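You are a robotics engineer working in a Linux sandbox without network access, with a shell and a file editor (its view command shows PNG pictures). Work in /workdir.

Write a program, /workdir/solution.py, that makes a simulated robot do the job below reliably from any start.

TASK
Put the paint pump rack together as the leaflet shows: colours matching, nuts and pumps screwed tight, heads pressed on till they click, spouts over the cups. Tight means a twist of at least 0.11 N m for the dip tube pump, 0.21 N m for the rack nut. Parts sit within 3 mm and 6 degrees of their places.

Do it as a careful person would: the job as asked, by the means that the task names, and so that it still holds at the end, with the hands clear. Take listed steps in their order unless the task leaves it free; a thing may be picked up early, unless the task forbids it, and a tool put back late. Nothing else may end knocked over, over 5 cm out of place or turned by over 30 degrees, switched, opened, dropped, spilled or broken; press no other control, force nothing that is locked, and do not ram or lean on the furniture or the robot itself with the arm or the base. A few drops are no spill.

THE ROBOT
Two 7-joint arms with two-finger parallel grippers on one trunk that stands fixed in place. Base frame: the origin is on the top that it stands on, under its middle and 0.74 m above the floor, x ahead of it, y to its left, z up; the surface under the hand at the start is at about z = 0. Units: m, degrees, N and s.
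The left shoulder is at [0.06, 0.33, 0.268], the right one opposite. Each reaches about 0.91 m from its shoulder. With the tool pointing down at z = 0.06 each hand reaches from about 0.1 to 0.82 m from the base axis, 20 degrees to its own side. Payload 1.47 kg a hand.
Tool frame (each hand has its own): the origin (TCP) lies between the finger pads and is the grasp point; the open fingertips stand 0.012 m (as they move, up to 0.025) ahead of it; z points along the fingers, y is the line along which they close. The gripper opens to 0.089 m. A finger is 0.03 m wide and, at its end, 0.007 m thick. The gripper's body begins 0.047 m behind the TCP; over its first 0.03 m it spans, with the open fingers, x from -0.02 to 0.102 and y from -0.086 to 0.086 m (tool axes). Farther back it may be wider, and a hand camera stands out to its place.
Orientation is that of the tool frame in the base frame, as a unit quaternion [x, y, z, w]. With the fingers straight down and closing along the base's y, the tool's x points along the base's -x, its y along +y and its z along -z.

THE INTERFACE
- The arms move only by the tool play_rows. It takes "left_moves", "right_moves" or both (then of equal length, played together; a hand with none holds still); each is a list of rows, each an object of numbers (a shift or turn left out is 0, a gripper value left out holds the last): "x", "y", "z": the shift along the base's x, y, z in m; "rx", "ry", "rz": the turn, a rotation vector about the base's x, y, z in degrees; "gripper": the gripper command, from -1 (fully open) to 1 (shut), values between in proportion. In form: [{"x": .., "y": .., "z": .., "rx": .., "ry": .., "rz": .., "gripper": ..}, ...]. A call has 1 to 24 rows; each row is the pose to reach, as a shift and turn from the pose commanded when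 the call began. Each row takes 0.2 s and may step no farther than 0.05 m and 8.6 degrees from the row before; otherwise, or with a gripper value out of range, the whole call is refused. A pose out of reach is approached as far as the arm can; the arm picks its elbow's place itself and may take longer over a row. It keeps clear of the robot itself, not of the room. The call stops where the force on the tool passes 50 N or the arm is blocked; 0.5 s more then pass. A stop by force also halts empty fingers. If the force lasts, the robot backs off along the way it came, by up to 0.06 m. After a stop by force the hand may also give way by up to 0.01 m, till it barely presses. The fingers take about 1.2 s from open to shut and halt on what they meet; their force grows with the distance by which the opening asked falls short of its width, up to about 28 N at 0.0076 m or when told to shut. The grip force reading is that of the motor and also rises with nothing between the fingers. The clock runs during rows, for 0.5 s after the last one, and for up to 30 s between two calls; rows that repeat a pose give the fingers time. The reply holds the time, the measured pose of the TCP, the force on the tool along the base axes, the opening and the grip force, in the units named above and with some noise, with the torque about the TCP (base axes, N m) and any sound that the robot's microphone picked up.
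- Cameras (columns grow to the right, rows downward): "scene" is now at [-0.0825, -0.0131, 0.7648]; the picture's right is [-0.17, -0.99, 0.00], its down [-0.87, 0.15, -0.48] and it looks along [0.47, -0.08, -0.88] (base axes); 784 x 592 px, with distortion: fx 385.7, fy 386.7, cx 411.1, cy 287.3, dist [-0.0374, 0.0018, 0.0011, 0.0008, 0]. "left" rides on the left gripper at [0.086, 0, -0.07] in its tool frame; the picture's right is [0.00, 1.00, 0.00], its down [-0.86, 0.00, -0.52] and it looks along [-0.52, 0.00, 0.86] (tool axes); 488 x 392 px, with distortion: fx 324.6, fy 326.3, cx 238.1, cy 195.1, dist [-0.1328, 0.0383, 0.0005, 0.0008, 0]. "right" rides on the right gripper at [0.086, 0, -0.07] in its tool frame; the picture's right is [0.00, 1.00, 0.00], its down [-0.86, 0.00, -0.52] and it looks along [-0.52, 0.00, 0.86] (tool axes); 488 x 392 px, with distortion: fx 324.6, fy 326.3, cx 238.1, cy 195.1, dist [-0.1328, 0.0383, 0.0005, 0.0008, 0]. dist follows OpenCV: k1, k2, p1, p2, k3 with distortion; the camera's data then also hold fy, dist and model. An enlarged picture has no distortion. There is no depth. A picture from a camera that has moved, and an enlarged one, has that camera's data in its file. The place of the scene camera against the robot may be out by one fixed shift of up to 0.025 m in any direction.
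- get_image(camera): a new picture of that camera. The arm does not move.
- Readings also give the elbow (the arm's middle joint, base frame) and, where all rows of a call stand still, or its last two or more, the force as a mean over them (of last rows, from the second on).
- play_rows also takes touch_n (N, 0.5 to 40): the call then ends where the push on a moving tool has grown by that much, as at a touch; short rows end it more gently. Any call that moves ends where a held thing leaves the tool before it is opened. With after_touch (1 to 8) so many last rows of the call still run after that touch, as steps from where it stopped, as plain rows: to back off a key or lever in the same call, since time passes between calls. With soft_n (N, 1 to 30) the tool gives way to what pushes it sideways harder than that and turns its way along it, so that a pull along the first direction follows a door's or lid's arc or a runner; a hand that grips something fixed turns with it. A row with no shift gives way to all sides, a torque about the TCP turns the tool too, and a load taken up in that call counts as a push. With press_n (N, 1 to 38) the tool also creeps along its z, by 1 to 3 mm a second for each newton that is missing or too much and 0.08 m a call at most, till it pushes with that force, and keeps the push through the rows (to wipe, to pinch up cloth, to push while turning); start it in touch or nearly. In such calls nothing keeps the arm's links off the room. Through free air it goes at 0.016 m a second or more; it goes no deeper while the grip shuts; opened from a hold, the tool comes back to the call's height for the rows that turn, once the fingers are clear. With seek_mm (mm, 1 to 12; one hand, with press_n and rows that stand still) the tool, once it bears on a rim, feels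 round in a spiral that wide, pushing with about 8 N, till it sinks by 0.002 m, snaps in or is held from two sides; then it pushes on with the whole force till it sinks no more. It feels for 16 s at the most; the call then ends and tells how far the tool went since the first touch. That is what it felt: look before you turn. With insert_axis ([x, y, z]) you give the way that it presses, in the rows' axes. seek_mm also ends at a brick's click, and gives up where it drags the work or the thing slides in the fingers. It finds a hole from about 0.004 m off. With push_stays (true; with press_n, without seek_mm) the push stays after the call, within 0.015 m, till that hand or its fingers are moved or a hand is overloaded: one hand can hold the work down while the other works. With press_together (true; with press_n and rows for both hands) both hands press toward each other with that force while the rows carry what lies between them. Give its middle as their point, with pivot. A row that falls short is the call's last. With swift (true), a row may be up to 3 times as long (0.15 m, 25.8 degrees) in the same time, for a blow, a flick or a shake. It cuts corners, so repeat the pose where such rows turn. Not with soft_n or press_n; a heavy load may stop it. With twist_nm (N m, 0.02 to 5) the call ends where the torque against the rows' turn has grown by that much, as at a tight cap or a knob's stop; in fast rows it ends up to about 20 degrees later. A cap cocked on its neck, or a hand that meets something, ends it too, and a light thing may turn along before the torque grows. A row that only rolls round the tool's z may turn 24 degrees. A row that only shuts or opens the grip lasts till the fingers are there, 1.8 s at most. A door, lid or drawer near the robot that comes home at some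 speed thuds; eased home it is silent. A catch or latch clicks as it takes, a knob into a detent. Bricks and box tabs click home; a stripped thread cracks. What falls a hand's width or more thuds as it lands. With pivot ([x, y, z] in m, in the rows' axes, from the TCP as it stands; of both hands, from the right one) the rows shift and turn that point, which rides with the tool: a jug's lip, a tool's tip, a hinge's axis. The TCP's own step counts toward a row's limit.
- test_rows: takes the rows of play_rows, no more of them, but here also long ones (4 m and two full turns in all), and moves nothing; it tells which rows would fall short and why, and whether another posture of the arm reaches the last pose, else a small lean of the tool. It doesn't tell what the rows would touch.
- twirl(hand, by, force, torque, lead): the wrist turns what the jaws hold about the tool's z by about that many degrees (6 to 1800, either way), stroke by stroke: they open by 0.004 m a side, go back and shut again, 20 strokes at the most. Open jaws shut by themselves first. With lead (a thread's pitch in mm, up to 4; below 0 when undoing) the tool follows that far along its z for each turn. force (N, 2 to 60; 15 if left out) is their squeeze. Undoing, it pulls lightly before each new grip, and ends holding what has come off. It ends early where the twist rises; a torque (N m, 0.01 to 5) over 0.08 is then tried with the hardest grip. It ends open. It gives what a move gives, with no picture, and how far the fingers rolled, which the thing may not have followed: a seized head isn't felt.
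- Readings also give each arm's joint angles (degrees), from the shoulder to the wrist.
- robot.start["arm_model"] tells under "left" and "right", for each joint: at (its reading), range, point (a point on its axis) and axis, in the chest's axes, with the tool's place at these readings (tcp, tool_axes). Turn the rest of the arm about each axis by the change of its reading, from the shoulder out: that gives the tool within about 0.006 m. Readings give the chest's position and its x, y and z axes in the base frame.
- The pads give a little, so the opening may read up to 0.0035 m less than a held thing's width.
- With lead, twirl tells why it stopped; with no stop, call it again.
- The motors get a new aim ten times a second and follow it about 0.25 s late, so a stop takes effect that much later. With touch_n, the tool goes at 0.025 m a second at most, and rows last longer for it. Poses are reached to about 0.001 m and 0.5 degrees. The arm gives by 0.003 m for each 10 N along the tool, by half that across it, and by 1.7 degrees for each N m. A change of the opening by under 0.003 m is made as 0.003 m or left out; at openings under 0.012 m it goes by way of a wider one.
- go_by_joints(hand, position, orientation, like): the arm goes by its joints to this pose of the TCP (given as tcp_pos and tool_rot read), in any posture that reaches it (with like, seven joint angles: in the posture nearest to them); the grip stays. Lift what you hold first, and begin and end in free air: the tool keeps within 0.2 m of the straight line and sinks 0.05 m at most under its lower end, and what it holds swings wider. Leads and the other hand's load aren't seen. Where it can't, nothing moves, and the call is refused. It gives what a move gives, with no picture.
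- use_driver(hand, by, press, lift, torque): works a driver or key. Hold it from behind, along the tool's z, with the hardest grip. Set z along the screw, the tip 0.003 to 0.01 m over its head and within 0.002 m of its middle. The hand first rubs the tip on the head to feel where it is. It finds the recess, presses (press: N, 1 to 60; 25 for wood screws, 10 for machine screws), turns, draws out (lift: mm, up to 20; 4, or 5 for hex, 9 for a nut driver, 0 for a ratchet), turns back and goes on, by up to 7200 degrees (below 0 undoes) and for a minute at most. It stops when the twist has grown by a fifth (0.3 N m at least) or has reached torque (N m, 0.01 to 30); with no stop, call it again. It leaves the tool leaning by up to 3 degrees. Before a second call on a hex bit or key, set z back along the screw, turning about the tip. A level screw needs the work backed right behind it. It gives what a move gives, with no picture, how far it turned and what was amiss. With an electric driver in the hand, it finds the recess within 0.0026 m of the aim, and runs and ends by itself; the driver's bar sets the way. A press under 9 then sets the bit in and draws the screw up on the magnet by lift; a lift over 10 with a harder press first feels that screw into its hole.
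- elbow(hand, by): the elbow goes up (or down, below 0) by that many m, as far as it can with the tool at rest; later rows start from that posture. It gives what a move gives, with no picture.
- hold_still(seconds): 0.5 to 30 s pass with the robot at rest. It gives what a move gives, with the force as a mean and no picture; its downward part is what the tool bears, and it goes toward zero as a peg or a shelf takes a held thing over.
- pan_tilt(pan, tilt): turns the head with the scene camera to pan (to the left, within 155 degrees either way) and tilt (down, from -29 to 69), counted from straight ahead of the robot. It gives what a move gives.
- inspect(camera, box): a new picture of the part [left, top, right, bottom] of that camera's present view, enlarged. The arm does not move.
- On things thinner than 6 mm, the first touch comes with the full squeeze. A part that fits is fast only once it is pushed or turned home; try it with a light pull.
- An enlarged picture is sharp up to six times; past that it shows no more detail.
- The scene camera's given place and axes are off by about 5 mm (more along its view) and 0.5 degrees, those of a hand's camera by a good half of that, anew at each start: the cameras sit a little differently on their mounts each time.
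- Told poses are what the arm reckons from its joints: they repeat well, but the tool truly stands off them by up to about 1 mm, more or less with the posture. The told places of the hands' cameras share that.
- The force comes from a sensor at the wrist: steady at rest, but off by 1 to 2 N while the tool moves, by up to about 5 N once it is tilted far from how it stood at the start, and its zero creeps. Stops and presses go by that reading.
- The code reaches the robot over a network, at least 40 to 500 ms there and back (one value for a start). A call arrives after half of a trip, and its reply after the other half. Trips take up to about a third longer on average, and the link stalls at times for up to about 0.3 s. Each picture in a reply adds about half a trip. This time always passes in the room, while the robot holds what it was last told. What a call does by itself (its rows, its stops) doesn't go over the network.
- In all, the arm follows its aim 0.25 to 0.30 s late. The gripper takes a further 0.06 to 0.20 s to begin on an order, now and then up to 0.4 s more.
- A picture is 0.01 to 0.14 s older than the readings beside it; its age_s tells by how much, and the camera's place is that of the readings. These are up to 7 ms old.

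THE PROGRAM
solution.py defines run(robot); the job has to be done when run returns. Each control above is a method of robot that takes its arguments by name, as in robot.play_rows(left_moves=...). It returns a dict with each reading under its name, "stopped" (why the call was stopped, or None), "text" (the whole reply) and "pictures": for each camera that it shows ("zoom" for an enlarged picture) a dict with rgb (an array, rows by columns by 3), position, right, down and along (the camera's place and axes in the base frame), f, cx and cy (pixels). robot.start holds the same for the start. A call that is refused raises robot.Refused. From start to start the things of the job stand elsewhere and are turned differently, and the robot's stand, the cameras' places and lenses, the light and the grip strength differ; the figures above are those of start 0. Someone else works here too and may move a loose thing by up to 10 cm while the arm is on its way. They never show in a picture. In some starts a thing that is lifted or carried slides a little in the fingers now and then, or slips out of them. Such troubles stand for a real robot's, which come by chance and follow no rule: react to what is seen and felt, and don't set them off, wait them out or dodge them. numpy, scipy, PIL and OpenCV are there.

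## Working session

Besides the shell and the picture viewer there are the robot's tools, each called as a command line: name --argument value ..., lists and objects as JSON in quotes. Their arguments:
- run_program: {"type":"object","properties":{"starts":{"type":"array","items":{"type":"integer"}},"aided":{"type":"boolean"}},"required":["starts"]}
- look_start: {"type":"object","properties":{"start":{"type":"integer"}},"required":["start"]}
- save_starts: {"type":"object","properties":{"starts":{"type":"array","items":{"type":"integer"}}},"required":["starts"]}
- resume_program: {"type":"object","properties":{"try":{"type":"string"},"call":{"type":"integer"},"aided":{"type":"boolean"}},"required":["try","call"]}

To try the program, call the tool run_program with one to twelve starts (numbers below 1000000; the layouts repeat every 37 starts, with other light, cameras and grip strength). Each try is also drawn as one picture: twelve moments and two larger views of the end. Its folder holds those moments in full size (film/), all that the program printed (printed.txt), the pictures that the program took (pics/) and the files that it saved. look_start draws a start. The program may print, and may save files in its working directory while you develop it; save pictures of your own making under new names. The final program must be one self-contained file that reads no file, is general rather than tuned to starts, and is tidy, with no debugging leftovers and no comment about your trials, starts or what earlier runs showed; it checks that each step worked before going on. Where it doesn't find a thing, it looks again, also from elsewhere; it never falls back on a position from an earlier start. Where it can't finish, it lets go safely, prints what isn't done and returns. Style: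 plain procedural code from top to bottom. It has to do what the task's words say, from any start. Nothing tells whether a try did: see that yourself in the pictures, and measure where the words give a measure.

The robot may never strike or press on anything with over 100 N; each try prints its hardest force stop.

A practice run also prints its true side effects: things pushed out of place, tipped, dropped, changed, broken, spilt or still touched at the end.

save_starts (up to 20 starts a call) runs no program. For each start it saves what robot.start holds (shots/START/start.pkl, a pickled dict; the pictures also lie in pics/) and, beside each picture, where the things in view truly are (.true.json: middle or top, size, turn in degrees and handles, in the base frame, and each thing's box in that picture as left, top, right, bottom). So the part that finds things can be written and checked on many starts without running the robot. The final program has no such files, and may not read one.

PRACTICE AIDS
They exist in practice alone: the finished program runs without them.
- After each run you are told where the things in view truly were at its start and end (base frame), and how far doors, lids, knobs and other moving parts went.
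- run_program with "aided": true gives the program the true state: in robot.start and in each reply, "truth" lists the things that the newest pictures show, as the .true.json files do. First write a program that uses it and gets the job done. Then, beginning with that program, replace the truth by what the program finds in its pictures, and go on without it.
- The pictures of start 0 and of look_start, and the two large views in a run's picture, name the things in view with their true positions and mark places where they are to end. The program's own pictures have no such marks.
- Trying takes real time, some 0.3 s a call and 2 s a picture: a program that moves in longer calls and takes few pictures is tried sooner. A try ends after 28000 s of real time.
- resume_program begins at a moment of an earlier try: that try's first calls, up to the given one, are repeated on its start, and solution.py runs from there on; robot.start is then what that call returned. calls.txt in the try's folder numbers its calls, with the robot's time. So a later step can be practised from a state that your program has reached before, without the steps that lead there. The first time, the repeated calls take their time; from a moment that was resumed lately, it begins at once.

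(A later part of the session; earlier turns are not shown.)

```bash
cd /workdir; cat src/85_handle.py src/90_job.py
```

```text
# ---------------------------------------------------------------- picking and carrying

def holds(hand, width):
    return abs(opening_of(hand) - width) < min(0.007, 0.7 * width)


def held_pose(hand):
    return tool_of(hand) @ HELD[hand][1]


def tool_for(hand, pose, height=0.0):
    """The tool's pose at which the held thing is that high over the pose."""
    return moved(pose, height * Z) @ np.linalg.inv(HELD[hand][1])


def let_go(hand):
    pose, (name, _) = held_pose(hand), HELD.pop(hand)
    THINGS[name]["pose"] = pose
    set_opening(hand, THINGS[name]["width"] + SLACKS[-1])


def check_grip(hand):
    name = HELD[hand][0]
    if not holds(hand, THINGS[name]["width"]):
        raise Trouble(f"the {name} is not between the fingers as it should be")


def loose_things_near(point, reach):
    gaps = {name: solids_gap(np.r_[point, 0][None], placed(thing["pose"], SOLIDS[thing["kind"]]), 1)
            for name, thing in THINGS.items() if "seat" not in thing and name != "leaflet"}
    return sorted((name for name in gaps if gaps[name] < reach), key=gaps.get)


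def look_round(hand, name):
    """Checks a thing and its neighbours from above; tells whether all is as it was noted."""
    place = place_of(THINGS[name]["pose"])
    views = [picture(hand), close_up("scene", place, 0.35)]
    near = {other: THINGS[other]["pose"] for other in loose_things_near(place, 0.11)}
    if recheck(name, views) is False:
        find(name)
        return False
    for other in near:
        if other != name:
            recheck(other, views)
    return all(alike(THINGS[other]["pose"], pose, 0.006, 15) for other, pose in near.items())


def grasp(name, plan):
    """Picks the thing up as planned, unless it turns out to lie elsewhere; tells which."""
    hand, lifts, width = plan["hand"], plan["lifts"], plan["width"]
    ROBOT["attempt"] = hand, THINGS[name]["pose"] @ plan["grip"]
    bring(hand, plan["joints"])
    set_opening(hand, width + plan["slack"])
    if not look_round(hand, name):
        return False
    before = THINGS[name]["pose"]
    if any(slide(hand, moved(before @ plan["grip"], lift), touch_n=6) for lift in lifts[2:4]):
        raise Trouble(f"something is in the way above the {name}")
    seen = recheck(name, looks_at(hand, place_of(before), 0.16))
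    if seen is not False and alike(THINGS[name]["pose"], before, 0.005, 15):
        tool = THINGS[name]["pose"] @ plan["grip"]
        settle(hand, moved(tool, lifts[3]))
        stopped = any(slide(hand, stage, touch_n=5) for stage in (backed(tool), tool))
        if stopped and distance(tool, tool_of(hand)) > 0.002:
            raise Trouble(f"the fingers do not get round the {name}")
        set_opening(hand, width - 0.012)
        THINGS[name]["width"], HELD[hand] = width, (name, np.linalg.inv(plan["grip"]))
        check_grip(hand)
        ROBOT["handled"].add(name)
    else:
        tool, lifts = before @ plan["grip"], lifts[:3]
    for lift in lifts[3::-1]:
        slide(hand, moved(tool, lift), 0.015)
        if hand in HELD:
            check_grip(hand)
    return hand in HELD


def watch(hand, point, width):
    """Looks how the held thing lies in the fingers and where the rack stands."""
    check_grip(hand)
    views = looks_at(hand, point, width)
    measure_hold(hand, views)
    if recheck("rack", views) is False:
        find("rack")
    return views


def carry(hand, goals_of, wrist=None):
    """Takes the held thing to high above a goal, and returns that goal. The goals come in sets,
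    of which the first that is within reach counts."""
    name = HELD[hand][0]
    for _ in range(4):
        rack, hold = THINGS["rack"]["pose"], HELD[hand][1]
        plan = next(filter(None, (plan_put(hand, goals, wrist) for goals in goals_of(name))), None)
        if not plan:
            raise Trouble(f"the {name} cannot be put there as it is held")
        goal, joints = plan
        ROBOT["attempt"] = hand, tool_for(hand, goal)
        travel(hand, joints)
        watch(hand, place_of(goal) + 0.05 * Z, 0.4)
        if (alike(rack, THINGS["rack"]["pose"], 0.006, 3) and alike(hold, HELD[hand][1], 0.006, 4)
                and alike(tool_of(hand), tool_for(hand, goal, LIFTS[0, 2]), 0.02, 8)):
            return goal
    raise Trouble(f"the {name} or the rack keeps shifting")


def set_down(hand):
    """Puts the held thing on a free spot of the table."""
    name = HELD[hand][0]
    goal = carry(hand, resting_places)
    slide(hand, tool_for(hand, goal, 0.02), touch_n=6)
    goal = on_table(THINGS[name]["kind"], goal)
    slide(hand, tool_for(hand, goal, -0.008), 0.003, touch_n=3)
    check_grip(hand)
    let_go(hand)
    note(name, goal)
    slide(hand, backed(tool_of(hand)))
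    rise(hand, 0.12)


def relay(name):
    """Moves a loose part to a free spot and stands it up if it can; tells whether it saw a way."""
    plan = next(filter(None, (plan_pick(name, goals, False) for goals in resting_places(name))), None)
    if plan and grasp(name, plan):
        set_down(plan["hand"])
    return bool(plan)


def drag(name):
    """Drags a part out of a spot that is too tight for a grip; tells whether it saw a way."""
    plan = plan_drag(name)
    if plan:
        hand, joints, tool, way = plan
        ROBOT["attempt"] = hand, tool
        bring(hand, joints)
        if look_round(hand, name):
            set_opening(hand, 0)
            for lift in (0.012 * Z + 0.04 * unit(way), 0.012 * Z):
                slide(hand, moved(tool, lift), touch_n=4)
            slide(hand, moved(tool, -0.02 * Z), 0.002, touch_n=3)
            before = tool_of(hand)
            slide(hand, moved(before, way), 0.008, press_n=4, insert_axis=[0, 0, -1])
            note(name, moved(THINGS[name]["pose"], place_of(tool_of(hand)) - place_of(before)))
            rise(hand, LIFTS[0, 2])
            find(name)
    return bool(plan)


def hampers(other, name):
    balls = balls_at(THINGS[name]["pose"], thing_balls(THINGS[name]["kind"]))
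    return solids_gap(balls, placed(THINGS[other]["pose"], SOLIDS[THINGS[other]["kind"]])) < 0.045


def make_room(name):
    """Moves the part to where it is easier to take, or else one that is in its way."""
    others = [other for other in loose_things_near(place_of(THINGS[name]["pose"]), 0.18)
              if other != name and THINGS[other]["kind"] in GRIPS and hampers(other, name)]
    done = any(map(relay, [name] + others)) or drag(name)
    ROBOT["failures"].clear()
    if not done:
        find(name)
        raise Trouble(f"there is no way to take hold of the {name}")
# ---------------------------------------------------------------- fitting the parts

THREADS = {"nut": (1.5, 0.29), "pump": (4.0, 0.16)}  # pitch in mm, and the twist to reach in N m
WOUND_BACK = -135  # the right wrist's angle that leaves room to start a thread


def aim_of(name, rough, views=()):
    """The part's exact goal near a rough one; bottles and pumps have some play on the rack."""
    kind, colour = WANTED[name]
    poses = (seats_of(name)[:, None] @ likenesses(kind)).reshape(-1, 4, 4)
    goal = poses[np.abs(poses - rough).sum((1, 2)).argmin()]
    below = {"pump": THINGS.get(f"{colour} bottle"), "head": THINGS.get(f"{colour} pump"),
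             "cup": {"kind": "cup ring", "colour": None, "pose": moved(goal, -BASE_TOP * Z)}}.get(kind)
    if below and views:
        pose, _ = fit(below, below["pose"], views, (0.0015, 0.0015, 0, 0, 0, 0), 0.002)
        goal = moved(goal, place_of(pose) - place_of(below["pose"]))
    return goal


def take(name):
    """Gets the part into a hand in such a way that it can be fitted, and tells which hand."""
    for _ in range(12):
        plan = plan_pick(name, seats_of(name), True)
        if not plan:
            make_room(name)
        elif grasp(name, plan):
            return plan["hand"]
    raise Trouble(f"the {name} could not be picked up")


def hover(hand, name):
    """Brings the held part to just above the rack, and returns its goal there."""
    kind = WANTED[name][0]
    clear = FITS[kind][2] - FITS[kind][1] + 0.006
    for _ in range(3):
        goal = carry(hand, lambda name: [seats_of(name)], WOUND_BACK if kind == "nut" else None)
        goal = aim_of(name, goal)
        tool = tool_for(hand, goal, clear + 0.004)
        if slide(hand, tool, touch_n=6):
            check_grip(hand)
            raise Trouble(f"something is in the way of the {name}")
        views = watch(hand, place_of(goal) + clear * Z, 0.3 if kind == "plate" else 0.17)
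        goal = aim_of(name, goal, views)
        if alike(tool_of(hand), tool_for(hand, goal, clear + 0.004), 0.008, 5):
            settle(hand, tool_for(hand, goal, clear))
            return goal
        rise(hand, 0.06)
    raise Trouble(f"the {name} or the rack keeps shifting")


def height_over(hand, goal):
    return place_of(held_pose(hand))[2] - place_of(goal)[2]


def load_of(hand):
    return np.array([ROBOT["reading"][hand + "_force"], ROBOT["reading"][hand + "_torque"]])


def bearing_side(hand):
    """Presses lightly, and tells by the torque on which side of its axis the held part bears."""
    before = load_of(hand)
    play(hand, [row_of(-0.002 * Z, NONE)] * 3)
    force, torque = load_of(hand) - before
    torque += np.cross(place_of(tool_of(hand)) - place_of(held_pose(hand)), force)
    return unit(np.cross(force, torque) * (1, 1, 0)) * (force[2] > 1.5)


def feel_in(hand, name, goal, has_taken):
    """Lowers the part at its goal, and then at places round it, till it takes.
    A pump's collar is instead moved on to the side at which it bears on the neck."""
    kind, aim = WANTED[name][0], goal
    if kind == "pump" and slide(hand, tool_for(hand, goal, 0.013), touch_n=4):
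        raise Trouble(f"the tube of the {name} does not go in")
    for ring, azimuth in [*itertools.product((1, 1.8), (0, 180, 120, 300, 240, 60)), (0, 0)]:
        slide(hand, tool_for(hand, aim, -0.005), 0.001 if kind == "pump" else 0.004, touch_n=4)
        check_grip(hand)
        if has_taken(hand, aim):
            return
        if kind == "pump":
            aim = moved(aim, FITS[kind][3] * bearing_side(hand))
        else:
            aim = moved(goal, ring * FITS[kind][3] * bearing(azimuth + 30 * ring, 90))
        rise(hand, 0.004)
        slide(hand, tool_for(hand, aim, height_over(hand, goal)))
    raise Trouble(f"the {name} does not go in")


def is_down(hand, goal):
    return height_over(hand, goal) < 0.0035


def roll(hand, degrees):
    """Turns the held part clockwise about its own axis under a light push."""
    for _ in range(2):
        pivot = place_of(held_pose(hand)) - place_of(tool_of(hand))
        play(hand, [{"rz": -degrees * i / 32} for i in range(1, 17)], press_n=5, pivot=pivot.tolist())


def thread_takes(hand, goal):
    """Turns the part against its thread, and tells whether that draws it down."""
    if not is_down(hand, goal):
        return False
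    play(hand, [{}] * 8, press_n=5)
    before, room = height_over(hand, goal), min(165 - MIRROR[hand] * joints_of(hand)[6], 270)
    roll(hand, room)
    if height_over(hand, goal) < before - 0.0004:
        return True
    roll(hand, -room)
    return False


def push_straight(hand, tool, most, deepest):
    """Pushes down along the tool pose's line till a click is heard, which it tells, or till the
    force or depth is reached. The arm would bend aside under the load, so each step is righted."""
    for _ in range(45):
        by, spin = difference(tool, tool_of(hand))
        if clicked() or ROBOT["reading"][hand + "_force"][2] > most or by[2] > deepest:
            break
        if play(hand, [row_of(by * (0.8, 0.8, 0) - 0.0015 * Z, 0.8 * spin)])["stopped"]:
            break
    return clicked()


def clicked():
    return "snap" in ROBOT["sounds"] or "click" in ROBOT["sounds"]


def ease_off(hand, tool):
    """Takes the push away again, along the same line."""
    for _ in range(12):
        force = ROBOT["reading"][hand + "_force"][2]
        if force < 4:
            return
        by, spin = difference(tool, tool_of(hand))
        play(hand, [row_of(by * (1, 1, 0) + min(0.0004 * force, 0.005) * Z, spin)])


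def stem_enters(hand, goal):
    """Pushes the head on, and tells whether it has gone over the stem."""
    tool, before = tool_for(hand, goal), height_over(hand, goal)
    entered = push_straight(hand, tool, 19, 0.014) or height_over(hand, goal) < before - 0.0025
    if entered:
        push_straight(hand, tool, 38, 0.014)
    ease_off(hand, tool)
    return entered


def upright_tool(hand, point):
    """The tool pointing down at the point, turned as it is now."""
    return shift(*point) @ turn(Z, heading(tool_of(hand)[:3, 1]) - 90) @ turn(Y, 180)


def thumb_press(hand, name):
    """Presses a head home with the shut fingertips."""
    top = place_of(THINGS[name]["pose"]) * (1, 1, 0) + (FITS["head"][0] + 0.027) * Z
    tool = upright_tool(hand, top + fingertip(0) * Z)
    rise(hand, 0.045)
    set_opening(hand, 0)
    settle(hand, moved(tool, 0.016 * Z))
    slide(hand, tool, 0.003, touch_n=4)
    push_straight(hand, tool, 45, 0.003)
    ease_off(hand, tool)
    if not clicked():
        raise Trouble(f"the {name} does not click on")


def grip_from_above(name):
    """Takes hold of a part that has been put on the rack; returns the hand and the goal."""
    kind = WANTED[name][0]
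    width = THINGS[name]["width"] = GRIPS[kind][0][0]
    grip = shift(z=0.005 + fingertip(width)) @ turn(Y, 180)
    goal = aim_of(name, THINGS[name]["pose"])
    tools = goal @ likenesses(kind) @ grip
    costs = finger_costs(name, goal, tools, width)
    reaches = {hand: best_reach(hand, tools, costs, wrist=WOUND_BACK) for hand in HANDS}
    hand = min(HANDS, key=lambda hand: reaches[hand][0])
    cost, best, joints = reaches[hand]
    if np.isinf(cost):
        raise Trouble(f"no hand gets at the {name} from above")
    ROBOT["attempt"] = hand, tools[best]
    bring(hand, joints)
    set_opening(hand, width + SLACKS[0])
    goal = tools[best] @ np.linalg.inv(grip)
    for height, extent in ((LIFTS[0, 2], 0.4), (0.03, 0.17)):
        slide(hand, moved(goal @ grip, height * Z), touch_n=6)
        views = looks_at(hand, place_of(goal) + 0.01 * Z, extent)
        if recheck("rack", views) is False:
            raise Trouble("the rack is no longer in its place")
        goal = aim_of(name, goal, views)
    settle(hand, moved(goal @ grip, 0.03 * Z))
    if slide(hand, goal @ grip, touch_n=5):
        raise Trouble(f"the fingers do not get round the {name}")
    set_opening(hand, width - 0.012)
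    HELD[hand] = name, np.linalg.inv(grip)
    check_grip(hand)
    return hand, goal


def tighten(hand, name):
    """Screws a part whose thread has taken down till the twist has grown enough."""
    kind, pose = WANTED[name][0], THINGS[name]["pose"]
    pitch, torque = THREADS[kind]
    lowest = FITS[kind][0] + 0.004 + fingertip(THINGS[name]["width"])
    height = place_of(pose)[2] - FITS[kind][0] + lowest + 0.001
    for _ in range(8):
        settle(hand, upright_tool(hand, np.r_[place_of(pose)[:2], height]))
        reply = command("twirl", hand=hand, by=1800, lead=pitch, torque=torque)
        if "torque asked" in (reply["stopped"] or ""):
            return
        if "hold nothing" in (reply["stopped"] or ""):
            break
        height = max(place_of(tool_of(hand))[2], lowest)
    raise Trouble(f"the {name} does not get tight")


def check_seat(hand, name, goal):
    """Looks whether a part that has been let go sits in its place, and notes it there."""
    thing = THINGS[name]
    home = goal.copy()
    home[2, 3] = FITS[thing["kind"]][0]
    thing["pose"] = home
    seat = np.linalg.inv(THINGS["rack"]["pose"]) @ home
    views = looks_at(hand, place_of(home) + 0.02 * Z, 0.38 if name == "plate" else 0.25)
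    recheck("rack", views)
    for view in views:
        cover(view, (name,))
    pose, _ = fit(thing, THINGS["rack"]["pose"] @ seat, views, (0.002, 0.002, 0.002, 1, 1, 2), 0.003)
    (score,), _ = agreement(thing, pose[None], views, 0.0006)
    if score < 0.6 * SURE or not alike(pose, THINGS["rack"]["pose"] @ seat, 0.004, 6):
        raise Trouble(f"the {name} is not seen in its place")
    thing["seat"] = seat
    note("rack", THINGS["rack"]["pose"])


def put_on(name):
    """Takes a part to the rack and lets it go once it has taken; returns the hand and the goal."""
    kind = WANTED[name][0]
    hand = take(name)
    goal = hover(hand, name)
    ROBOT["sounds"] = ""
    feel_in(hand, name, goal, {"nut": thread_takes, "head": stem_enters}.get(kind, is_down))
    if kind == "pump":
        let_go(hand)
        rise(hand, 0.12)
        hand, goal = grip_from_above(name)
        slide(hand, tool_for(hand, goal, -0.005), 0.003, touch_n=3)
        if not any(thread_takes(hand, goal) for _ in range(3)):
            raise Trouble(f"the thread of the {name} does not take")
    THINGS[name]["caught"] = kind in ("nut", "pump", "head")
    return hand, goal


def mount(name):
    """Fits a part to the rack. One that has caught there in an earlier attempt stays on."""
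    kind = WANTED[name][0]
    hand, goal = grip_from_above(name) if THINGS[name].get("caught") else put_on(name)
    let_go(hand)
    if kind in THREADS:
        tighten(hand, name)
    if kind == "head" and not clicked():
        thumb_press(hand, name)
    rise(hand, 0.1)
    check_seat(hand, name, goal)


# ---------------------------------------------------------------- the job

STEPS = [name for kind in ("bottle", "plate", "nut", "pump", "cup", "head")
         for name in WANTED if WANTED[name][0] == kind]


def missing():
    return [name for name in STEPS if "seat" not in THINGS.get(name, {})]


def dropped(hand):
    return hand in HELD and not holds(hand, THINGS[HELD[hand][0]]["width"])


def take_stock(views):
    """Checks what a falling part may have hit: the loose things, and the cups in their rings."""
    recheck("rack", views)
    for name, thing in list(THINGS.items()):
        if thing["kind"] in GRIPS and ("seat" not in thing or thing["kind"] == "cup"):
            before = thing["pose"]
            if recheck(name, views) is False or not alike(thing["pose"], before, 0.008, 20):
                thing.pop("seat", None)


def recover():
    """Gets the hands clear after a mishap, and looks for whatever has left them."""
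    for hand in HANDS:
        lost = dropped(hand) and HELD[hand][0]
        if lost:
            let_go(hand)
        if place_of(tool_of(hand))[2] < 0.28:
            rise(hand, 0.12, 0.01)
        if hand in HELD:
            set_down(hand)
        if lost:
            take_stock(find(lost))


def assemble():
    """Fits the parts in the leaflet's order, with several attempts at each."""
    mishaps, tidy = [], True
    while missing() and mishaps.count(missing()[0]) < 6:
        name, ROBOT["attempt"] = missing()[0], None
        try:
            if not tidy:
                recover()
            elif name not in THINGS:
                find(name)
            else:
                mount(name)
            tidy = True
        except (Trouble, ROBOT["link"].Refused) as trouble:
            print(f"{name}: {trouble}")
            mishaps, tidy = mishaps + [name], False
            if ROBOT["attempt"]:
                ROBOT["failures"].append(ROBOT["attempt"])


def stow(hand):
    """Leaves the hand empty and out of the way, whatever has gone before."""
    if hand in HELD and not dropped(hand):
        try:
            set_down(hand)
        except (Trouble, ROBOT["link"].Refused):
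            slide(hand, moved(tool_of(hand), -place_of(tool_of(hand))[2] * Z), touch_n=4)
    if hand in HELD:
        let_go(hand)
    if place_of(tool_of(hand))[2] < 0.22:
        rise(hand, 0.1)
    with contextlib.suppress(Trouble):
        park(hand)


def run(robot):
    wake(robot)
    try:
        survey()
        assemble()
    except (Trouble, robot.Refused) as trouble:
        print(trouble)
    for hand in HANDS:
        stow(hand)
    print(f"Not done: {', '.join(missing())}." if missing() else "The rack is put together.")
```

```bash
cd /workdir/w; cat build.py; echo ----; cat aid.py; echo ----; cat log.py; echo ----; cat drops2.py; echo ----; cat brief.sh story.sh; echo ---; cat r1.py; echo; cat ed.py
```

```text
import glob,sys
parts=[open(f).read().strip('\n') for f in sorted(glob.glob('/workdir/src/*.py'))]
text='\n\n\n'.join(parts)+'\n'
open('/workdir/w/sol.py','w').write(text)
for f in sys.argv[1:]: text+='\n\n'+open(f).read()
open('/workdir/solution.py','w').write(text)
print(len(text.split('\n')),'lines')
----
# ---- development overlay
import pickle, time, sys, json
np.set_printoptions(precision=4, suppress=True, linewidth=160)
KINDS = {"pump rack base": "rack", "square bottle": "bottle", "drip cup": "cup", "neck plate": "plate", "dip tube pump": "pump",
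         "pump head": "head", "rack nut": "nut", "drying stand": "stand", "leaflet": "leaflet"}
KEPT = []
T0 = time.time()
def keep(view, tag=''):
    v = {k: x for k, x in view.items() if not k.startswith('_')}; v['tag'] = tag; KEPT.append(v); return view
def save(name='pics.pkl'): pickle.dump(KEPT, open(name, 'wb'))
def extra(r):
    skip=('time','left_tcp','left_tool','left_force','left_torque','left_width','left_gripper','left_joint','left_elbow','left_mean','chest','head pan','left joints allow','truth')
    skip=skip+tuple(s.replace('left','right') for s in skip)
    return ' | '.join(l for l in r['text'].split('\n') if not l.startswith(skip)).replace('; the commanded pose now lies on the row\'s line, as far along as the tool got','')
def show(tag, h):
    r = ROBOT['reading']
    print(tag,'t',r['time'],'p',r[h+'_tcp_pos'],'F',r[h+'_force'],'T',r[h+'_torque'],'w',r[h+'_width'],'g',r[h+'_gripper_force'],'|',extra(r))
def truth_pose(t):
    k = KINDS[t['name']]; c = np.array(t['centre'])
    return k, c, t['yaw'], t['tilt']
def known_things(s):
    out = []
    for c in ('scene', 'left', 'right'):
        for t in json.load(open(f'/workdir/shots/{s}/pics/000_{c}.true.json'))['things']:
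            if not any(o['name'] == t['name'] and o['centre'] == t['centre'] for o in out): out.append(t)
    return out
def pose_from_truth(t):
    k = KINDS[t['name']]; c = np.array(t['centre']); yaw = t['yaw']; foot = t['foot_top_z'][0]
    if k == 'rack': return k, shift(c[0], c[1], 0) @ turn(Z, yaw + 90) @ shift(0.024)
    if k in ('plate', 'stand'): return k, shift(c[0], c[1], foot) @ turn(Z, yaw + 90)
    if k == 'head': return k, shift(c[0], c[1], foot) @ turn(Z, yaw - 90) @ shift(-0.023)
    if k == 'leaflet': return k, shift(c[0], c[1], 0) @ turn(Z, yaw + 90) @ shift(-0.0965)
    if k == 'pump': return k, shift(*c) @ turn(Z, yaw) @ turn(Y, -t['tilt']) @ shift(z=0.07 - 0.048)
    return k, shift(c[0], c[1], foot) @ turn(Z, yaw)
def fill_things(ts):
    for i, t in enumerate(ts):
        k, p = pose_from_truth(t); THINGS[k if k in ('rack', 'plate', 'stand', 'leaflet') else f'{k}{i}'] = dict(kind=k, pose=p, colour=None)
_as_view = as_view
def as_view(camera, picture):
    v = _as_view(camera, picture); v['rgb'] = picture['rgb']; return v
def keep(view, tag=''):
    v = {k: x for k, x in view.items() if k not in ('image', 'hides', 'rgb')}; v['tag'] = tag; v['robot'] = np.float32(v['robot'])
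    v['jpg'] = cv2.imencode('.jpg', view['rgb'], [cv2.IMWRITE_JPEG_QUALITY, 97, cv2.IMWRITE_JPEG_SAMPLING_FACTOR, cv2.IMWRITE_JPEG_SAMPLING_FACTOR_444])[1]
    KEPT.append(v); return view
def revive(v):
    v = dict(v)
    if 'jpg' in v: v['rgb'] = cv2.imdecode(v['jpg'], 1)
    image = v['rgb'] / ROBOT['white'][v['camera']]
    v['image'] = np.float32(image / np.percentile(image.mean(2), 60))
    if 'held' not in v:
        v['held'] = {}; v['robot'] = np.concatenate([v['robot']] + [balls_in(solid, 0.03) for solid in robot_solids(0)])
    return v
def overlay(view, items, scale=1.0, gamma=1.0):
    I = cv2.resize(view['rgb'], None, fx=scale, fy=scale, interpolation=cv2.INTER_CUBIC)
    for thing, pose in items:
        rows, _ = looks(thing)
        p, n, sh = outline(rows, (place_of(view['pose']) - place_of(pose)) @ pose[:3, :3]); p = carried(pose, p); uv = project(view, p)
        vis = in_sight(view, p, uv) if 'hides' in view else sh
        for u, ok in zip((uv[sh] + .5) * scale - .5, vis[sh]):
            if np.abs(u).max() < 5000: cv2.circle(I, (int(u[0] * 8), int(u[1] * 8)), 6, (0, 255, 0) if ok else (255, 0, 255), -1, cv2.LINE_AA, 3)
    return I
CALLS = [0]
_command = command
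TRUTH = []
def command(name, **kw):
    try: r = _command(name, **kw)
    except ROBOT['link'].Refused as e: print('REFUSED', name, str(e)[:150]); raise
    CALLS[0] += 1
    if 'truth' in r: TRUTH[:] = r['truth']
    return r
def checkpoint(tag):
    R = {k: v for k, v in ROBOT.items() if k not in ('link', 'backdrop')}; R['reading'] = {k: v for k, v in R['reading'].items() if k != 'pictures'}
    R['lenses'] = {c: {k: (np.zeros(v.shape, bool) if k == 'image' else v) for k, v in l.items() if k not in ('rgb', 'hides')} for c, l in R['lenses'].items()}
    pickle.dump((THINGS, HELD, R, CALLS[0]), open(f'state_{tag}_{CALLS[0]}.pkl', 'wb'))
    print('CP', tag, CALLS[0], 't', ROBOT['reading']['time'], 'real', round(time.time() - T0))
def restore(robot, path, call=0):
    t, h, r, c = pickle.load(open('/workdir/runs/' + path, 'rb')); THINGS.update(t); HELD.update(h); ROBOT.update(r); ROBOT['link'] = robot; CALLS[0] = call or c; ROBOT.setdefault('sounds', ''); ROBOT.setdefault('failures', []); ROBOT.setdefault('handled', set())
def rel(a, b):
    d = np.linalg.inv(b) @ a
    return (place_of(d) * 1e3).round(1).tolist(), Rotation.from_matrix(d[:3, :3]).as_rotvec(degrees=True).round(1).tolist()
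def snap(views, items, name, px=440):
    ims = [overlay(v, items, px / v['rgb'].shape[1] * 1.5) for v in views]
    h = max(i.shape[0] for i in ims)
    cv2.imwrite(name + '.jpg', np.hstack([np.pad(i, ((0, h - i.shape[0]), (0, 0), (0, 0))) for i in ims])[..., ::-1])
TAG = ['']
def as_view(camera, picture):
    v = _as_view(camera, picture); v['rgb'] = picture['rgb']; v['n'] = CALLS[0]
    if CALLS[0]: keep(v, TAG[0])
    return v
def mounts(): return {c: rel(m, np.eye(4)) for c, m in ROBOT['mounts'].items()}

def load_backdrop(d):
    import glob
    now = dict(THINGS), dict(HELD)
    t, h, r, c = pickle.load(open(glob.glob(f'/workdir/runs/{d}/state_survey_*.pkl')[0], 'rb'))
    THINGS.clear(); HELD.clear(); THINGS.update(t)
    V = [revive(v) for v in pickle.load(open(f'/workdir/runs/{d}/pics.pkl', 'rb')) if v['n'] <= c][1:-8]
    for v in V: v['pose'] = v['told'] @ r['mounts'][v['camera']]
    ROBOT['backdrop'] = [backdrop_of(v) for v in V]
    THINGS.clear(); THINGS.update(now[0]); HELD.update(now[1])
----
# ---- logging overlay
LOG = []
import builtins
_LOGF = open('log.txt', 'w')
def print(*a, **k):
    builtins.print(*a, file=_LOGF, flush=True)
    if not str(a[0]).startswith(('CP', 'REFUSED')) and not str(a[0]).strip().isdigit(): builtins.print(*a)
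def log(*a): print('%6.0f' % ROBOT['reading']['time'], *a, flush=True)
def wrap(name, before=None, after=None):
    f = globals()[name]
    def g(*a, **k):
        c = before(*a, **k) if before else None
        r = f(*a, **k)
        if after: after(r, c, *a, **k)
        return r
    globals()[name] = g
def _mount_before(name):
    TAG[0] = name; checkpoint(name.replace(' ', '_'))
wrap('mount', _mount_before)
wrap('plan_pick', lambda *a: time.process_time(), lambda r, c, name, goals, fitting: log(' plan', name, '' if fitting else 'relay z %.3f tilt %.0f' % (goals[0][2, 3], angle_between(goals[0][:3, 2], Z)), r and (r['hand'], round(float(r['cost']), 1), r['slack'], r['width'], 'lean', round(float(angle_between(r['grip'][:3, 2], -Z))), 'way', r['lifts'][3].round(3).tolist()), 'cpu %.1f' % (time.process_time() - c)))
def _recheck_after(r, c, name, views):
    d = rel(THINGS[name]['pose'], c)
    if r is not True or np.abs(d[0]).max() > 1.5 or np.abs(d[1]).max() > 2: log('  recheck', name, r, d)
wrap('recheck', lambda name, views: THINGS[name]['pose'], _recheck_after)
wrap('measure_hold', lambda hand, views: held_pose(hand), lambda r, c, hand, views: log('  hold %.2f' % r, rel(held_pose(hand), c), 'w', opening_of(hand)))
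wrap('find', lambda name: log('  find', name), lambda r, c, name: log('  found', name, place_of(THINGS[name]['pose']).round(3), THINGS[name]['pose'][:3, 2].round(2)))
for _n in ('is_down', 'thread_takes', 'stem_enters'):
    wrap(_n, None, lambda r, c, hand, goal, n=_n: log('  ' + n, bool(r), rel(held_pose(hand), goal)[0], 'F', ROBOT['reading'][hand + '_force'], 'w', opening_of(hand), ROBOT['sounds']))
wrap('push_straight', None, lambda r, c, hand, tool, *a: log('  push', r, rel(tool_of(hand), tool)[0], 'F', ROBOT['reading'][hand + '_force']))
wrap('set_down', lambda hand: log('  set_down', HELD[hand][0]))
_command2 = command
def command(name, **kw):
    r = _command2(name, **kw)
    x = extra(r) if 'left_tcp_pos' in r else ''
    if name == 'twirl': log('  twirl', 'z %.4f' % place_of(tool_of(kw['hand']))[2], x[:230])
    elif x and not ('as much as was asked' in x and 'heard' not in x and kw.get('touch_n', 9) < 5) and name in ('play_rows', 'go_by_joints'): log('  !', name, x[:200])
    return r
_fit = fit
def fit(*a, **k):
    r = _fit(*a, **k); LOG[:] = [(a[1], r[0])]; return r
_agreement = agreement
SC = [0]
def agreement(*a):
    r = _agreement(*a); SC[0] = (r[0].max(), r[1].max()); return r
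_check_seat = check_seat
def check_seat(hand, name, goal):
    try: _check_seat(hand, name, goal)
    finally: log('  seat', name, rel(LOG[0][1], LOG[0][0]), 'score %.2f seen %.2f' % SC[0])
wrap('survey', None, lambda r, c: (log('survey missing', [n for n in WANTED if n not in THINGS]), checkpoint('survey')))
_run = run
def run(robot):
    try: _run(robot)
    finally: checkpoint('end'); save()
wrap('roll', lambda hand, d: (place_of(tool_of(hand))[2], joints_of(hand)[6]), lambda r, c, hand, d: log('   roll %.0f sank %.2f j7 %.0f' % (d, 1e3 * (c[0] - place_of(tool_of(hand))[2]), c[1])))

wrap('plan_drag', None, lambda r, c, name: log(' drag', name, r and (r[0], r[3].round(3))))
wrap('best_match', None, lambda r, c, name, views, area, fallen=False: fallen and log('   match', name, len(views), '%.2f' % r[0], r[1] is not None and (place_of(r[1]).round(3).tolist(), round(float(angle_between(r[1][:3, 2], Z))))))
wrap('recover', lambda: checkpoint('recover'))
----
DROPS = []
RNG = [None]
def drop(hand, name):
    """dev: emulate a slip-out at a random moment of the carry"""
    u = RNG[0].random(); w = THINGS[name]['width']
    g = float(1 - 2 * (w + 0.008) / FULL_OPEN)
    goal, joints = plan_put(hand, seats_of(name), None)
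    if u < 0.15:
        rise(hand, -RNG[0].uniform(0.02, 0.1)); v = 0.05 * Z; kind = 'lift'
    elif u < 0.6:
        way = [joints_of(hand)] + find_way(hand, joints); k = RNG[0].integers(len(way) - 1); f = RNG[0].uniform(0.05, 0.9)
        for j in way[1:k + 1]: hop(hand, j)
        j = way[k] + f * (way[k + 1] - way[k]); hop(hand, j)
        v = unit(place_of(forward(hand, (j + 0.05 * (way[k + 1] - way[k]))[None])[0][0]) - place_of(tool_of(hand))) * RNG[0].uniform(0.03, 0.09); kind = 'travel'
    else:
        travel(hand, joints); k = WANTED[name][0]
        low = FITS[k][2] - FITS[k][1] + 0.035
        slide(hand, tool_for(hand, goal, RNG[0].uniform(min(low, 0.14), 0.14))); v = -0.015 * Z; kind = 'descent'
    p = place_of(held_pose(hand))
    play(hand, [dict(row_of(v * i / 4, NONE), gripper=g) for i in range(1, 5)])
    log('DROP', name, kind, p.round(3), v.round(2))
    return kind, p

import os
START = int(os.getcwd().split('start')[-1]); RNG[0] = np.random.default_rng(START)
PLAN = START // 1000
LEFT = {1: {'red bottle': 1, 'yellow bottle': 1, 'blue bottle': 1, 'plate': 3}, 2: {'nut 1': 1, 'nut 2': 1, 'red pump': 1, 'blue pump': 1},
        3: {'cup 2': 1, 'cup 3': 1, 'red head': 1, 'yellow head': 1, 'blue head': 1}, 4: {'plate': 4}, 5: {'yellow bottle': 2, 'blue bottle': 3}}[PLAN]
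LAST = {1: 'plate', 2: 'blue pump', 3: 'blue head', 4: 'plate', 5: 'blue bottle'}[PLAN]
STEPS[:] = STEPS[:STEPS.index(LAST) + 1]
_hover = hover
def hover(hand, name):
    if LEFT.get(name):
        LEFT[name] -= 1
        drop(hand, name); set_opening(hand, THINGS[name]['width'] - 0.012); ROBOT['attempt'] = None
        raise Trouble('dev drop')
    return _hover(hand, name)
_find = find
def find(name):
    SEEN.clear()
    try: return _find(name)
    finally:
        k = WANTED[name][0]
        ts = {tuple(t['centre']): t for t in SEEN if KINDS.get(t['name']) == k}
        if ts and name in THINGS and k in CEN:
            c = carried(THINGS[name]['pose'], np.array([CEN[k]]))[0]
            t = min(ts.values(), key=lambda t: length(np.array(t['centre']) - c))
            log('  truth', name, 'err %.1f' % (1e3 * length(np.array(t['centre']) - c)), t['centre'], 'tilt', t['tilt'])
        elif ts: log('  truth', name, [(t['centre'], t['tilt']) for t in ts.values()])
CEN = {'bottle': (0, 0, .061), 'plate': (0, 0, .004), 'nut': (0, 0, .01), 'pump': (0, 0, -0.022), 'cup': (0, 0, .02), 'head': (.023, 0, .0137)}
SEEN = []
_command3 = command
def command(name, **kw):
    r = _command3(name, **kw)
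    if 'truth' in r and name in ('get_image', 'inspect'): SEEN.extend(r['truth'])
    return r
----
#!/bin/bash
# brief.sh run start...
r=$1; shift
for s in "$@"; do echo == $s; python3 - /workdir/runs/${r}_start$s/log.txt <<'PY'
import sys,re
part='';tries=0
for l in open(sys.argv[1]):
    l=l.rstrip()
    if l.startswith('CP'):
        part=l.split()[1]+'@'+l.split()[2]; continue
    nums=[abs(float(x)) for x in re.findall(r'-?\d+\.\d+',l)]
    if ' hold ' in l and nums[0]>0.33 and max(nums[1:7])<2.6: continue
    if ' seat ' in l and nums[6]>0.45 and max(nums[:6])<2.6: continue
    if 'recheck' in l and ('None' in l or ('True' in l and max(nums)<4.5)): continue
    if ' plan ' in l and 'relay' not in l and 'None' not in l and nums[0]<9: continue
    if re.search(r'push |heard: snap$|stem_enters True|survey missing \[\]|^REFUSED|set_down|  roll |twirl z.*strokes: \d+$|twirl.*asked for$',l): continue
    if 'is_down False' in l: tries+=1; last=nums[2]; continue
    if 'is_down True' in l:
        if tries>2: print(part,'tries',tries,last)
        tries=0; continue
    if 'thread_takes True' in l: continue
    if tries: print(part,'tries',tries,last); tries=0
    l=re.sub(r' F \[[^]]*\]| cpu .*|stopped \((left|right) hand\): |, .way., \[0.0, 0.0, 0.03\]','',l); l=re.sub(r' +',' ',l)
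    print(part,l[:170])
PY
done
#!/bin/bash
# story.sh run start...
r=$1; shift
for s in "$@"; do echo == $s; grep -E "DROP|found|truth|relay|drag|^[a-z].*: |seat |Not done|put together|survey missing \[.+\]|  ! |match" /workdir/runs/${r}_start$s/log.txt | grep -vE "relay.*None|heard: snap$" | sed -E 's/ cpu .*//; s/, .way., \[0.0, 0.0, 0.03\]//; s/ +/ /g; s/ seat ([a-z]+ ?[a-z0-9]*) .*/ SEAT \1/; s/; the commanded pose.*//; s/play_rows stopped //; s/the force on the tool changed by as much as was asked/touch/' | cut -c1-130; done
---
def run(robot):
    import os
    s = int(os.getcwd().split('start')[-1])
    path, call = {1: ('031_start1/state_end_301.pkl', 229), 21: ('031_start21/state_plate_218.pkl', 218), 3: ('031_start3/state_end_207.pkl', 123)}[s]
    restore(robot, path, call); ROBOT['reading'] = robot.start; ROBOT['failures'] = []
    try:
        if s == 1: rise('right', 0.1); take_stock(find('plate'))
        if s == 3:
            hand = min(HANDS, key=lambda h: place_of(tool_of(h))[2]); THINGS['yellow bottle']['width'] = 0.052
            HELD[hand] = ('yellow bottle', shift(z=0.08) @ turn(Y, 180)); recover()
        mount(missing()[0])
    finally: checkpoint('end'); save()

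def sub(f,old,new):
    s=open('/workdir/src/'+f).read(); assert old in s,(f,old); open('/workdir/src/'+f,'w').write(s.replace(old,new))
def between(f,a,b,new):
    s=open('/workdir/src/'+f).read(); i=s.index(a); j=s.index(b,i+1) if b else len(s); open('/workdir/src/'+f,'w').write(s[:i]+new+s[j:])
```

```bash
cd /workdir/w; python3 build.py aid.py log.py
```

```text
2386 lines
```

run_program --starts '[75,103,107,106,100,98]'

```text
start 75: the program ran to its end; ended at 1740 s after 885 calls; force stops 0; side effects: none; picture: runs/040_start75/film.png
truly, at the start (base frame, m): pump rack base middle [0.436, -0.07, 0.066], turned -92.0 degrees; square bottle middle [0.5, 0.179, 0.061], turned 67.0 degrees; drip cup middle [0.245, 0.217, 0.02], turned -17.0 degrees; square bottle middle [0.296, 0.379, 0.061], turned -69.0 degrees; drip cup middle [0.162, 0.065, 0.02], turned 96.0 degrees; square bottle middle [0.343, 0.216, 0.061], turned -24.0 degrees; drip cup middle [0.224, 0.138, 0.02], turned 71.0 degrees; neck plate middle [0.31, -0.065, 0.004], turned -92.0 degrees; dip tube pump middle [0.377, -0.286, 0.017], turned -146.0 degrees; pump head middle [0.33, -0.387, 0.014], turned 91.0 degrees; dip tube pump middle [0.511, -0.514, 0.019], turned -121.0 degrees; pump head middle [0.192, -0.14, 0.014], turned 148.0 degrees; dip tube pump middle [0.322, -0.213, 0.027], turned 37.0 degrees; pump head middle [0.541, -0.407, 0.014], turned 152.0 degrees; rack nut middle [0.099, -0.002, 0.01], turned -9.0 degrees; rack nut middle [0.109, -0.077, 0.01], turned 125.0 degrees
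truly, at the end (base frame, m): pump rack base middle [0.436, -0.07, 0.066], turned -92.0 degrees; square bottle middle [0.463, 0.014, 0.078], turned -2.0 degrees; drip cup middle [0.399, -0.153, 0.037], turned -50.0 degrees; square bottle middle [0.46, -0.07, 0.078], turned 178.0 degrees; drip cup middle [0.402, -0.068, 0.037], turned -161.0 degrees; square bottle middle [0.457, -0.156, 0.078], turned -2.0 degrees; drip cup middle [0.406, 0.017, 0.037], turned 174.0 degrees; neck plate middle [0.461, -0.071, 0.118], turned -92.0 degrees; dip tube pump middle [0.463, 0.014, 0.102], turned -145.0 degrees; pump head middle [0.44, 0.014, 0.174], turned -91.0 degrees; dip tube pump middle [0.46, -0.07, 0.102], turned 144.0 degrees; pump head middle [0.437, -0.07, 0.173], turned -92.0 degrees; dip tube pump middle [0.457, -0.156, 0.102], turned -176.0 degrees; pump head middle [0.434, -0.155, 0.174], turned -93.0 degrees; rack nut middle [0.466, 0.079, 0.132], turned -161.0 degrees; rack nut middle [0.455, -0.221, 0.132], turned 31.0 degrees
nut 2: the nut 2 is not between the fingers as it should be
The rack is put together.

start 103: the program ran to its end; ended at 2150 s after 1009 calls; force stops 0; side effects: none; picture: runs/040_start103/film.png
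truly, at the start (base frame, m): pump rack base middle [0.348, 0.051, 0.066], turned -88.0 degrees; square bottle middle [0.291, 0.502, 0.061], turned -80.0 degrees; drip cup middle [0.287, 0.333, 0.02], turned -148.0 degrees; square bottle middle [0.468, 0.342, 0.061], turned -173.0 degrees; drip cup middle [0.102, 0.112, 0.02], turned 130.0 degrees; square bottle middle [0.392, 0.527, 0.061], turned 2.0 degrees; drip cup middle [0.187, 0.369, 0.02], turned -9.0 degrees; neck plate middle [0.228, 0.111, 0.004], turned -92.0 degrees; dip tube pump middle [0.231, -0.016, 0.016], turned -107.0 degrees; pump head middle [0.608, -0.323, 0.014], turned 14.0 degrees; dip tube pump middle [0.292, -0.459, 0.015], turned 19.0 degrees; pump head middle [0.236, -0.261, 0.014], turned 15.0 degrees; dip tube pump middle [0.23, -0.106, 0.019], turned -23.0 degrees; pump head middle [0.101, -0.144, 0.014], turned 177.0 degrees; rack nut middle [0.387, 0.295, 0.01], turned -86.0 degrees; rack nut middle [0.081, -0.024, 0.01], turned 130.0 degrees
truly, at the end (base frame, m): pump rack base middle [0.346, 0.052, 0.066], turned -87.0 degrees; square bottle middle [0.365, 0.138, 0.078], turned -176.0 degrees; drip cup middle [0.307, 0.135, 0.037], turned -145.0 degrees; square bottle middle [0.37, 0.054, 0.078], turned 94.0 degrees; drip cup middle [0.312, 0.051, 0.037], turned 178.0 degrees; square bottle middle [0.375, -0.032, 0.078], turned -86.0 degrees; drip cup middle [0.317, -0.035, 0.037], turned 159.0 degrees; neck plate middle [0.37, 0.054, 0.118], turned -87.0 degrees; dip tube pump middle [0.365, 0.138, 0.102], turned -115.0 degrees; pump head middle [0.342, 0.137, 0.173], turned -87.0 degrees; dip tube pump middle [0.37, 0.054, 0.102], turned 8.0 degrees; pump head middle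 [0.347, 0.053, 0.174], turned -87.0 degrees; dip tube pump middle [0.375, -0.032, 0.102], turned -173.0 degrees; pump head middle [0.352, -0.033, 0.174], turned -87.0 degrees; rack nut middle [0.361, 0.203, 0.132], turned 37.0 degrees; rack nut middle [0.379, -0.096, 0.132], turned -118.0 degrees
nut 1: the nut 1 is not seen in its place
nut 2: the nut 2 is not between the fingers as it should be
The rack is put together.

start 107: the program ran to its end; ended at 1726 s after 884 calls; force stops 0; side effects: none; picture: runs/040_start107/film.png
truly, at the start (base frame, m): pump rack base middle [0.397, 0.053, 0.066], turned -90.0 degrees; square bottle middle [0.381, 0.455, 0.061], turned 179.0 degrees; square bottle middle [0.318, 0.331, 0.061], turned 122.0 degrees; drip cup middle [0.57, 0.406, 0.02], turned 165.0 degrees; square bottle middle [0.195, 0.134, 0.061], turned -103.0 degrees; drip cup middle [0.39, 0.323, 0.02], turned -89.0 degrees; neck plate middle [0.272, -0.008, 0.004], turned -90.0 degrees; dip tube pump middle [0.499, -0.349, 0.019], turned 62.0 degrees; pump head middle [0.176, -0.259, 0.014], turned 95.0 degrees; dip tube pump middle [0.449, -0.221, 0.085], turned 163.0 degrees; pump head middle [0.31, -0.313, 0.014], turned -123.0 degrees; dip tube pump middle [0.282, 0.07, 0.016], turned 82.0 degrees; pump head middle [0.087, -0.134, 0.014], turned 160.0 degrees; rack nut middle [0.181, 0.363, 0.01], turned -107.0 degrees; rack nut middle [0.106, 0.076, 0.01], turned 10.0 degrees; leaflet middle [0.601, 0.073, 0.133], turned -85.0 degrees
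truly, at the end (base frame, m): pump rack base middle [0.397, 0.053, 0.066], turned -90.0 degrees; square bottle middle [0.421, 0.138, 0.078], turned 90.0 degrees; drip cup middle [0.363, 0.138, 0.037], turned -139.0 degrees; square bottle middle [0.421, 0.053, 0.078], turned 88.0 degrees; drip cup middle [0.363, -0.032, 0.037], turned -29.0 degrees; square bottle middle [0.42, -0.032, 0.078], turned -90.0 degrees; drip cup middle [0.363, 0.053, 0.037], turned -120.0 degrees; neck plate middle [0.421, 0.052, 0.118], turned -90.0 degrees; dip tube pump middle [0.421, 0.138, 0.102], turned -104.0 degrees; pump head middle [0.397, 0.138, 0.174], turned -90.0 degrees; dip tube pump middle [0.421, 0.053, 0.102], turned -159.0 degrees; pump head middle [0.398, 0.053, 0.173], turned -90.0 degrees; dip tube pump middle [0.42, -0.032, 0.102], turned 30.0 degrees; pump head middle [0.397, -0.032, 0.174], turned -90.0 degrees; rack nut middle [0.421, 0.203, 0.132], turned 98.0 degrees; rack nut middle [0.421, -0.097, 0.132], turned 85.0 degrees
The rack is put together.

start 106: the program ran to its end; ended at 1504 s after 759 calls; force stops 0; side effects: none; picture: runs/040_start106/film.png
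truly, at the start (base frame, m): pump rack base middle [0.42, -0.002, 0.066], turned 87.0 degrees; square bottle middle [0.345, 0.3, 0.061], turned -23.0 degrees; drip cup middle [0.229, 0.352, 0.02], turned -132.0 degrees; square bottle middle [0.471, 0.399, 0.061], turned 22.0 degrees; drip cup middle [0.441, 0.286, 0.02], turned 15.0 degrees; square bottle middle [0.091, 0.158, 0.061], turned -113.0 degrees; drip cup middle [0.2, 0.112, 0.02], turned 4.0 degrees; neck plate middle [0.27, -0.043, 0.004], turned -93.0 degrees; dip tube pump middle [0.478, -0.516, 0.019], turned 55.0 degrees; pump head middle [0.384, -0.491, 0.014], turned 24.0 degrees; dip tube pump middle [0.344, -0.545, 0.015], turned -88.0 degrees; pump head middle [0.168, -0.012, 0.014], turned -60.0 degrees; dip tube pump middle [0.238, -0.391, 0.015], turned 21.0 degrees; pump head middle [0.233, -0.277, 0.014], turned 173.0 degrees; rack nut middle [0.223, 0.203, 0.01], turned -56.0 degrees; rack nut middle [0.165, -0.241, 0.01], turned 180.0 degrees
truly, at the end (base frame, m): pump rack base middle [0.419, -0.002, 0.066], turned 87.0 degrees; square bottle middle [0.391, -0.086, 0.078], turned -92.0 degrees; drip cup middle [0.449, -0.089, 0.037], turned -105.0 degrees; square bottle middle [0.395, -0.002, 0.078], turned -92.0 degrees; drip cup middle [0.454, -0.004, 0.037], turned 27.0 degrees; square bottle middle [0.4, 0.083, 0.078], turned -93.0 degrees; drip cup middle [0.458, 0.081, 0.037], turned 47.0 degrees; neck plate middle [0.395, -0.002, 0.118], turned -93.0 degrees; dip tube pump middle [0.391, -0.086, 0.102], turned 117.0 degrees; pump head middle [0.414, -0.087, 0.173], turned 87.0 degrees; dip tube pump middle [0.395, -0.002, 0.102], turned -32.0 degrees; pump head middle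 [0.418, -0.003, 0.173], turned 87.0 degrees; dip tube pump middle [0.4, 0.083, 0.102], turned -174.0 degrees; pump head middle [0.423, 0.082, 0.174], turned 87.0 degrees; rack nut middle [0.387, -0.151, 0.132], turned 24.0 degrees; rack nut middle [0.403, 0.149, 0.132], turned -85.0 degrees
The rack is put together.

start 100: the program ran to its end; ended at 2063 s after 902 calls; force stops 0; side effects: none; picture: runs/040_start100/film.png
truly, at the start (base frame, m): pump rack base middle [0.393, 0.046, 0.066], turned -93.0 degrees; square bottle middle [0.417, 0.516, 0.061], turned -41.0 degrees; drip cup middle [0.094, 0.108, 0.02], turned 88.0 degrees; square bottle middle [0.528, 0.316, 0.061], turned 151.0 degrees; drip cup middle [0.359, 0.346, 0.02], turned -9.0 degrees; square bottle middle [0.26, 0.402, 0.061], turned 122.0 degrees; drip cup middle [0.436, 0.4, 0.02], turned 35.0 degrees; neck plate middle [0.264, 0.05, 0.004], turned -90.0 degrees; dip tube pump middle [0.48, -0.248, 0.019], turned 93.0 degrees; pump head middle [0.266, -0.346, 0.014], turned -140.0 degrees; dip tube pump middle [0.339, -0.156, 0.019], turned 132.0 degrees; pump head middle [0.174, 0.118, 0.014], turned 94.0 degrees; dip tube pump middle [0.156, -0.206, 0.015], turned 14.0 degrees; pump head middle [0.1, 0.029, 0.014], turned -168.0 degrees; rack nut middle [0.306, 0.287, 0.01], turned -175.0 degrees; rack nut middle [0.261, -0.225, 0.01], turned 176.0 degrees
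truly, at the end (base frame, m): pump rack base middle [0.392, 0.048, 0.066], turned -93.0 degrees; square bottle middle [0.42, 0.132, 0.078], turned 177.0 degrees; drip cup middle [0.358, 0.05, 0.037], turned -140.0 degrees; square bottle middle [0.416, 0.047, 0.078], turned 88.0 degrees; drip cup middle [0.362, 0.134, 0.037], turned -40.0 degrees; square bottle middle [0.412, -0.038, 0.078], turned -1.0 degrees; drip cup middle [0.354, -0.035, 0.037], turned -162.0 degrees; neck plate middle [0.416, 0.047, 0.118], turned -92.0 degrees; dip tube pump middle [0.42, 0.132, 0.102], turned 105.0 degrees; pump head middle [0.397, 0.133, 0.174], turned -93.0 degrees; dip tube pump middle [0.416, 0.047, 0.102], turned 16.0 degrees; pump head middle [0.393, 0.048, 0.174], turned -93.0 degrees; dip tube pump middle [0.412, -0.038, 0.102], turned 180.0 degrees; pump head middle [0.221, 0.139, 0.014], turned 135.0 degrees; rack nut middle [0.409, -0.103, 0.132], turned -111.0 degrees; rack nut middle [0.423, 0.197, 0.132], turned 58.0 degrees
red head: the red head is not between the fingers as it should be
blue head: the blue head cannot be put there as it is held
blue head: the blue head cannot be put there as it is held
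blue head: the blue head cannot be put there as it is held
blue head: the blue head cannot be put there as it is held
blue head: the blue head cannot be put there as it is held
blue head: the blue head cannot be put there as it is held
Not done: blue head.

start 98: the program ran to its end; ended at 1618 s after 812 calls; force stops 0; side effects: none; picture: runs/040_start98/film.png
truly, at the start (base frame, m): pump rack base middle [0.418, -0.009, 0.066], turned -95.0 degrees; square bottle middle [0.063, 0.123, 0.061], turned 117.0 degrees; drip cup middle [0.142, 0.149, 0.02], turned 22.0 degrees; square bottle middle [0.58, 0.315, 0.061], turned -75.0 degrees; drip cup middle [0.11, -0.01, 0.02], turned 95.0 degrees; square bottle middle [0.225, 0.279, 0.061], turned 69.0 degrees; drip cup middle [0.139, 0.063, 0.02], turned 12.0 degrees; neck plate middle [0.267, -0.052, 0.004], turned -96.0 degrees; dip tube pump middle [0.247, -0.418, 0.019], turned 76.0 degrees; pump head middle [0.057, -0.144, 0.014], turned -41.0 degrees; dip tube pump middle [0.398, -0.322, 0.019], turned 22.0 degrees; pump head middle [0.229, -0.343, 0.014], turned 152.0 degrees; dip tube pump middle [0.225, -0.079, 0.027], turned 179.0 degrees; pump head middle [0.143, -0.137, 0.014], turned -148.0 degrees; rack nut middle [0.377, 0.286, 0.01], turned -133.0 degrees; rack nut middle [0.436, -0.534, 0.01], turned 38.0 degrees
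truly, at the end (base frame, m): pump rack base middle [0.418, -0.01, 0.066], turned -95.0 degrees; square bottle middle [0.449, 0.073, 0.078], turned -5.0 degrees; drip cup middle [0.392, 0.078, 0.037], turned 123.0 degrees; square bottle middle [0.442, -0.012, 0.078], turned 176.0 degrees; drip cup middle [0.377, -0.091, 0.037], turned -89.0 degrees; square bottle middle [0.435, -0.096, 0.078], turned -4.0 degrees; drip cup middle [0.385, -0.007, 0.037], turned 112.0 degrees; neck plate middle [0.442, -0.012, 0.118], turned -95.0 degrees; dip tube pump middle [0.449, 0.073, 0.102], turned -175.0 degrees; pump head middle [0.426, 0.075, 0.173], turned -95.0 degrees; dip tube pump middle [0.442, -0.012, 0.102], turned -178.0 degrees; pump head middle [0.419, -0.01, 0.174], turned -95.0 degrees; dip tube pump middle [0.435, -0.096, 0.102], turned 177.0 degrees; pump head middle [0.412, -0.094, 0.174], turned -95.0 degrees; rack nut middle [0.454, 0.138, 0.132], turned 13.0 degrees; rack nut middle [0.43, -0.161, 0.132], turned -162.0 degrees
The rack is put together.
```

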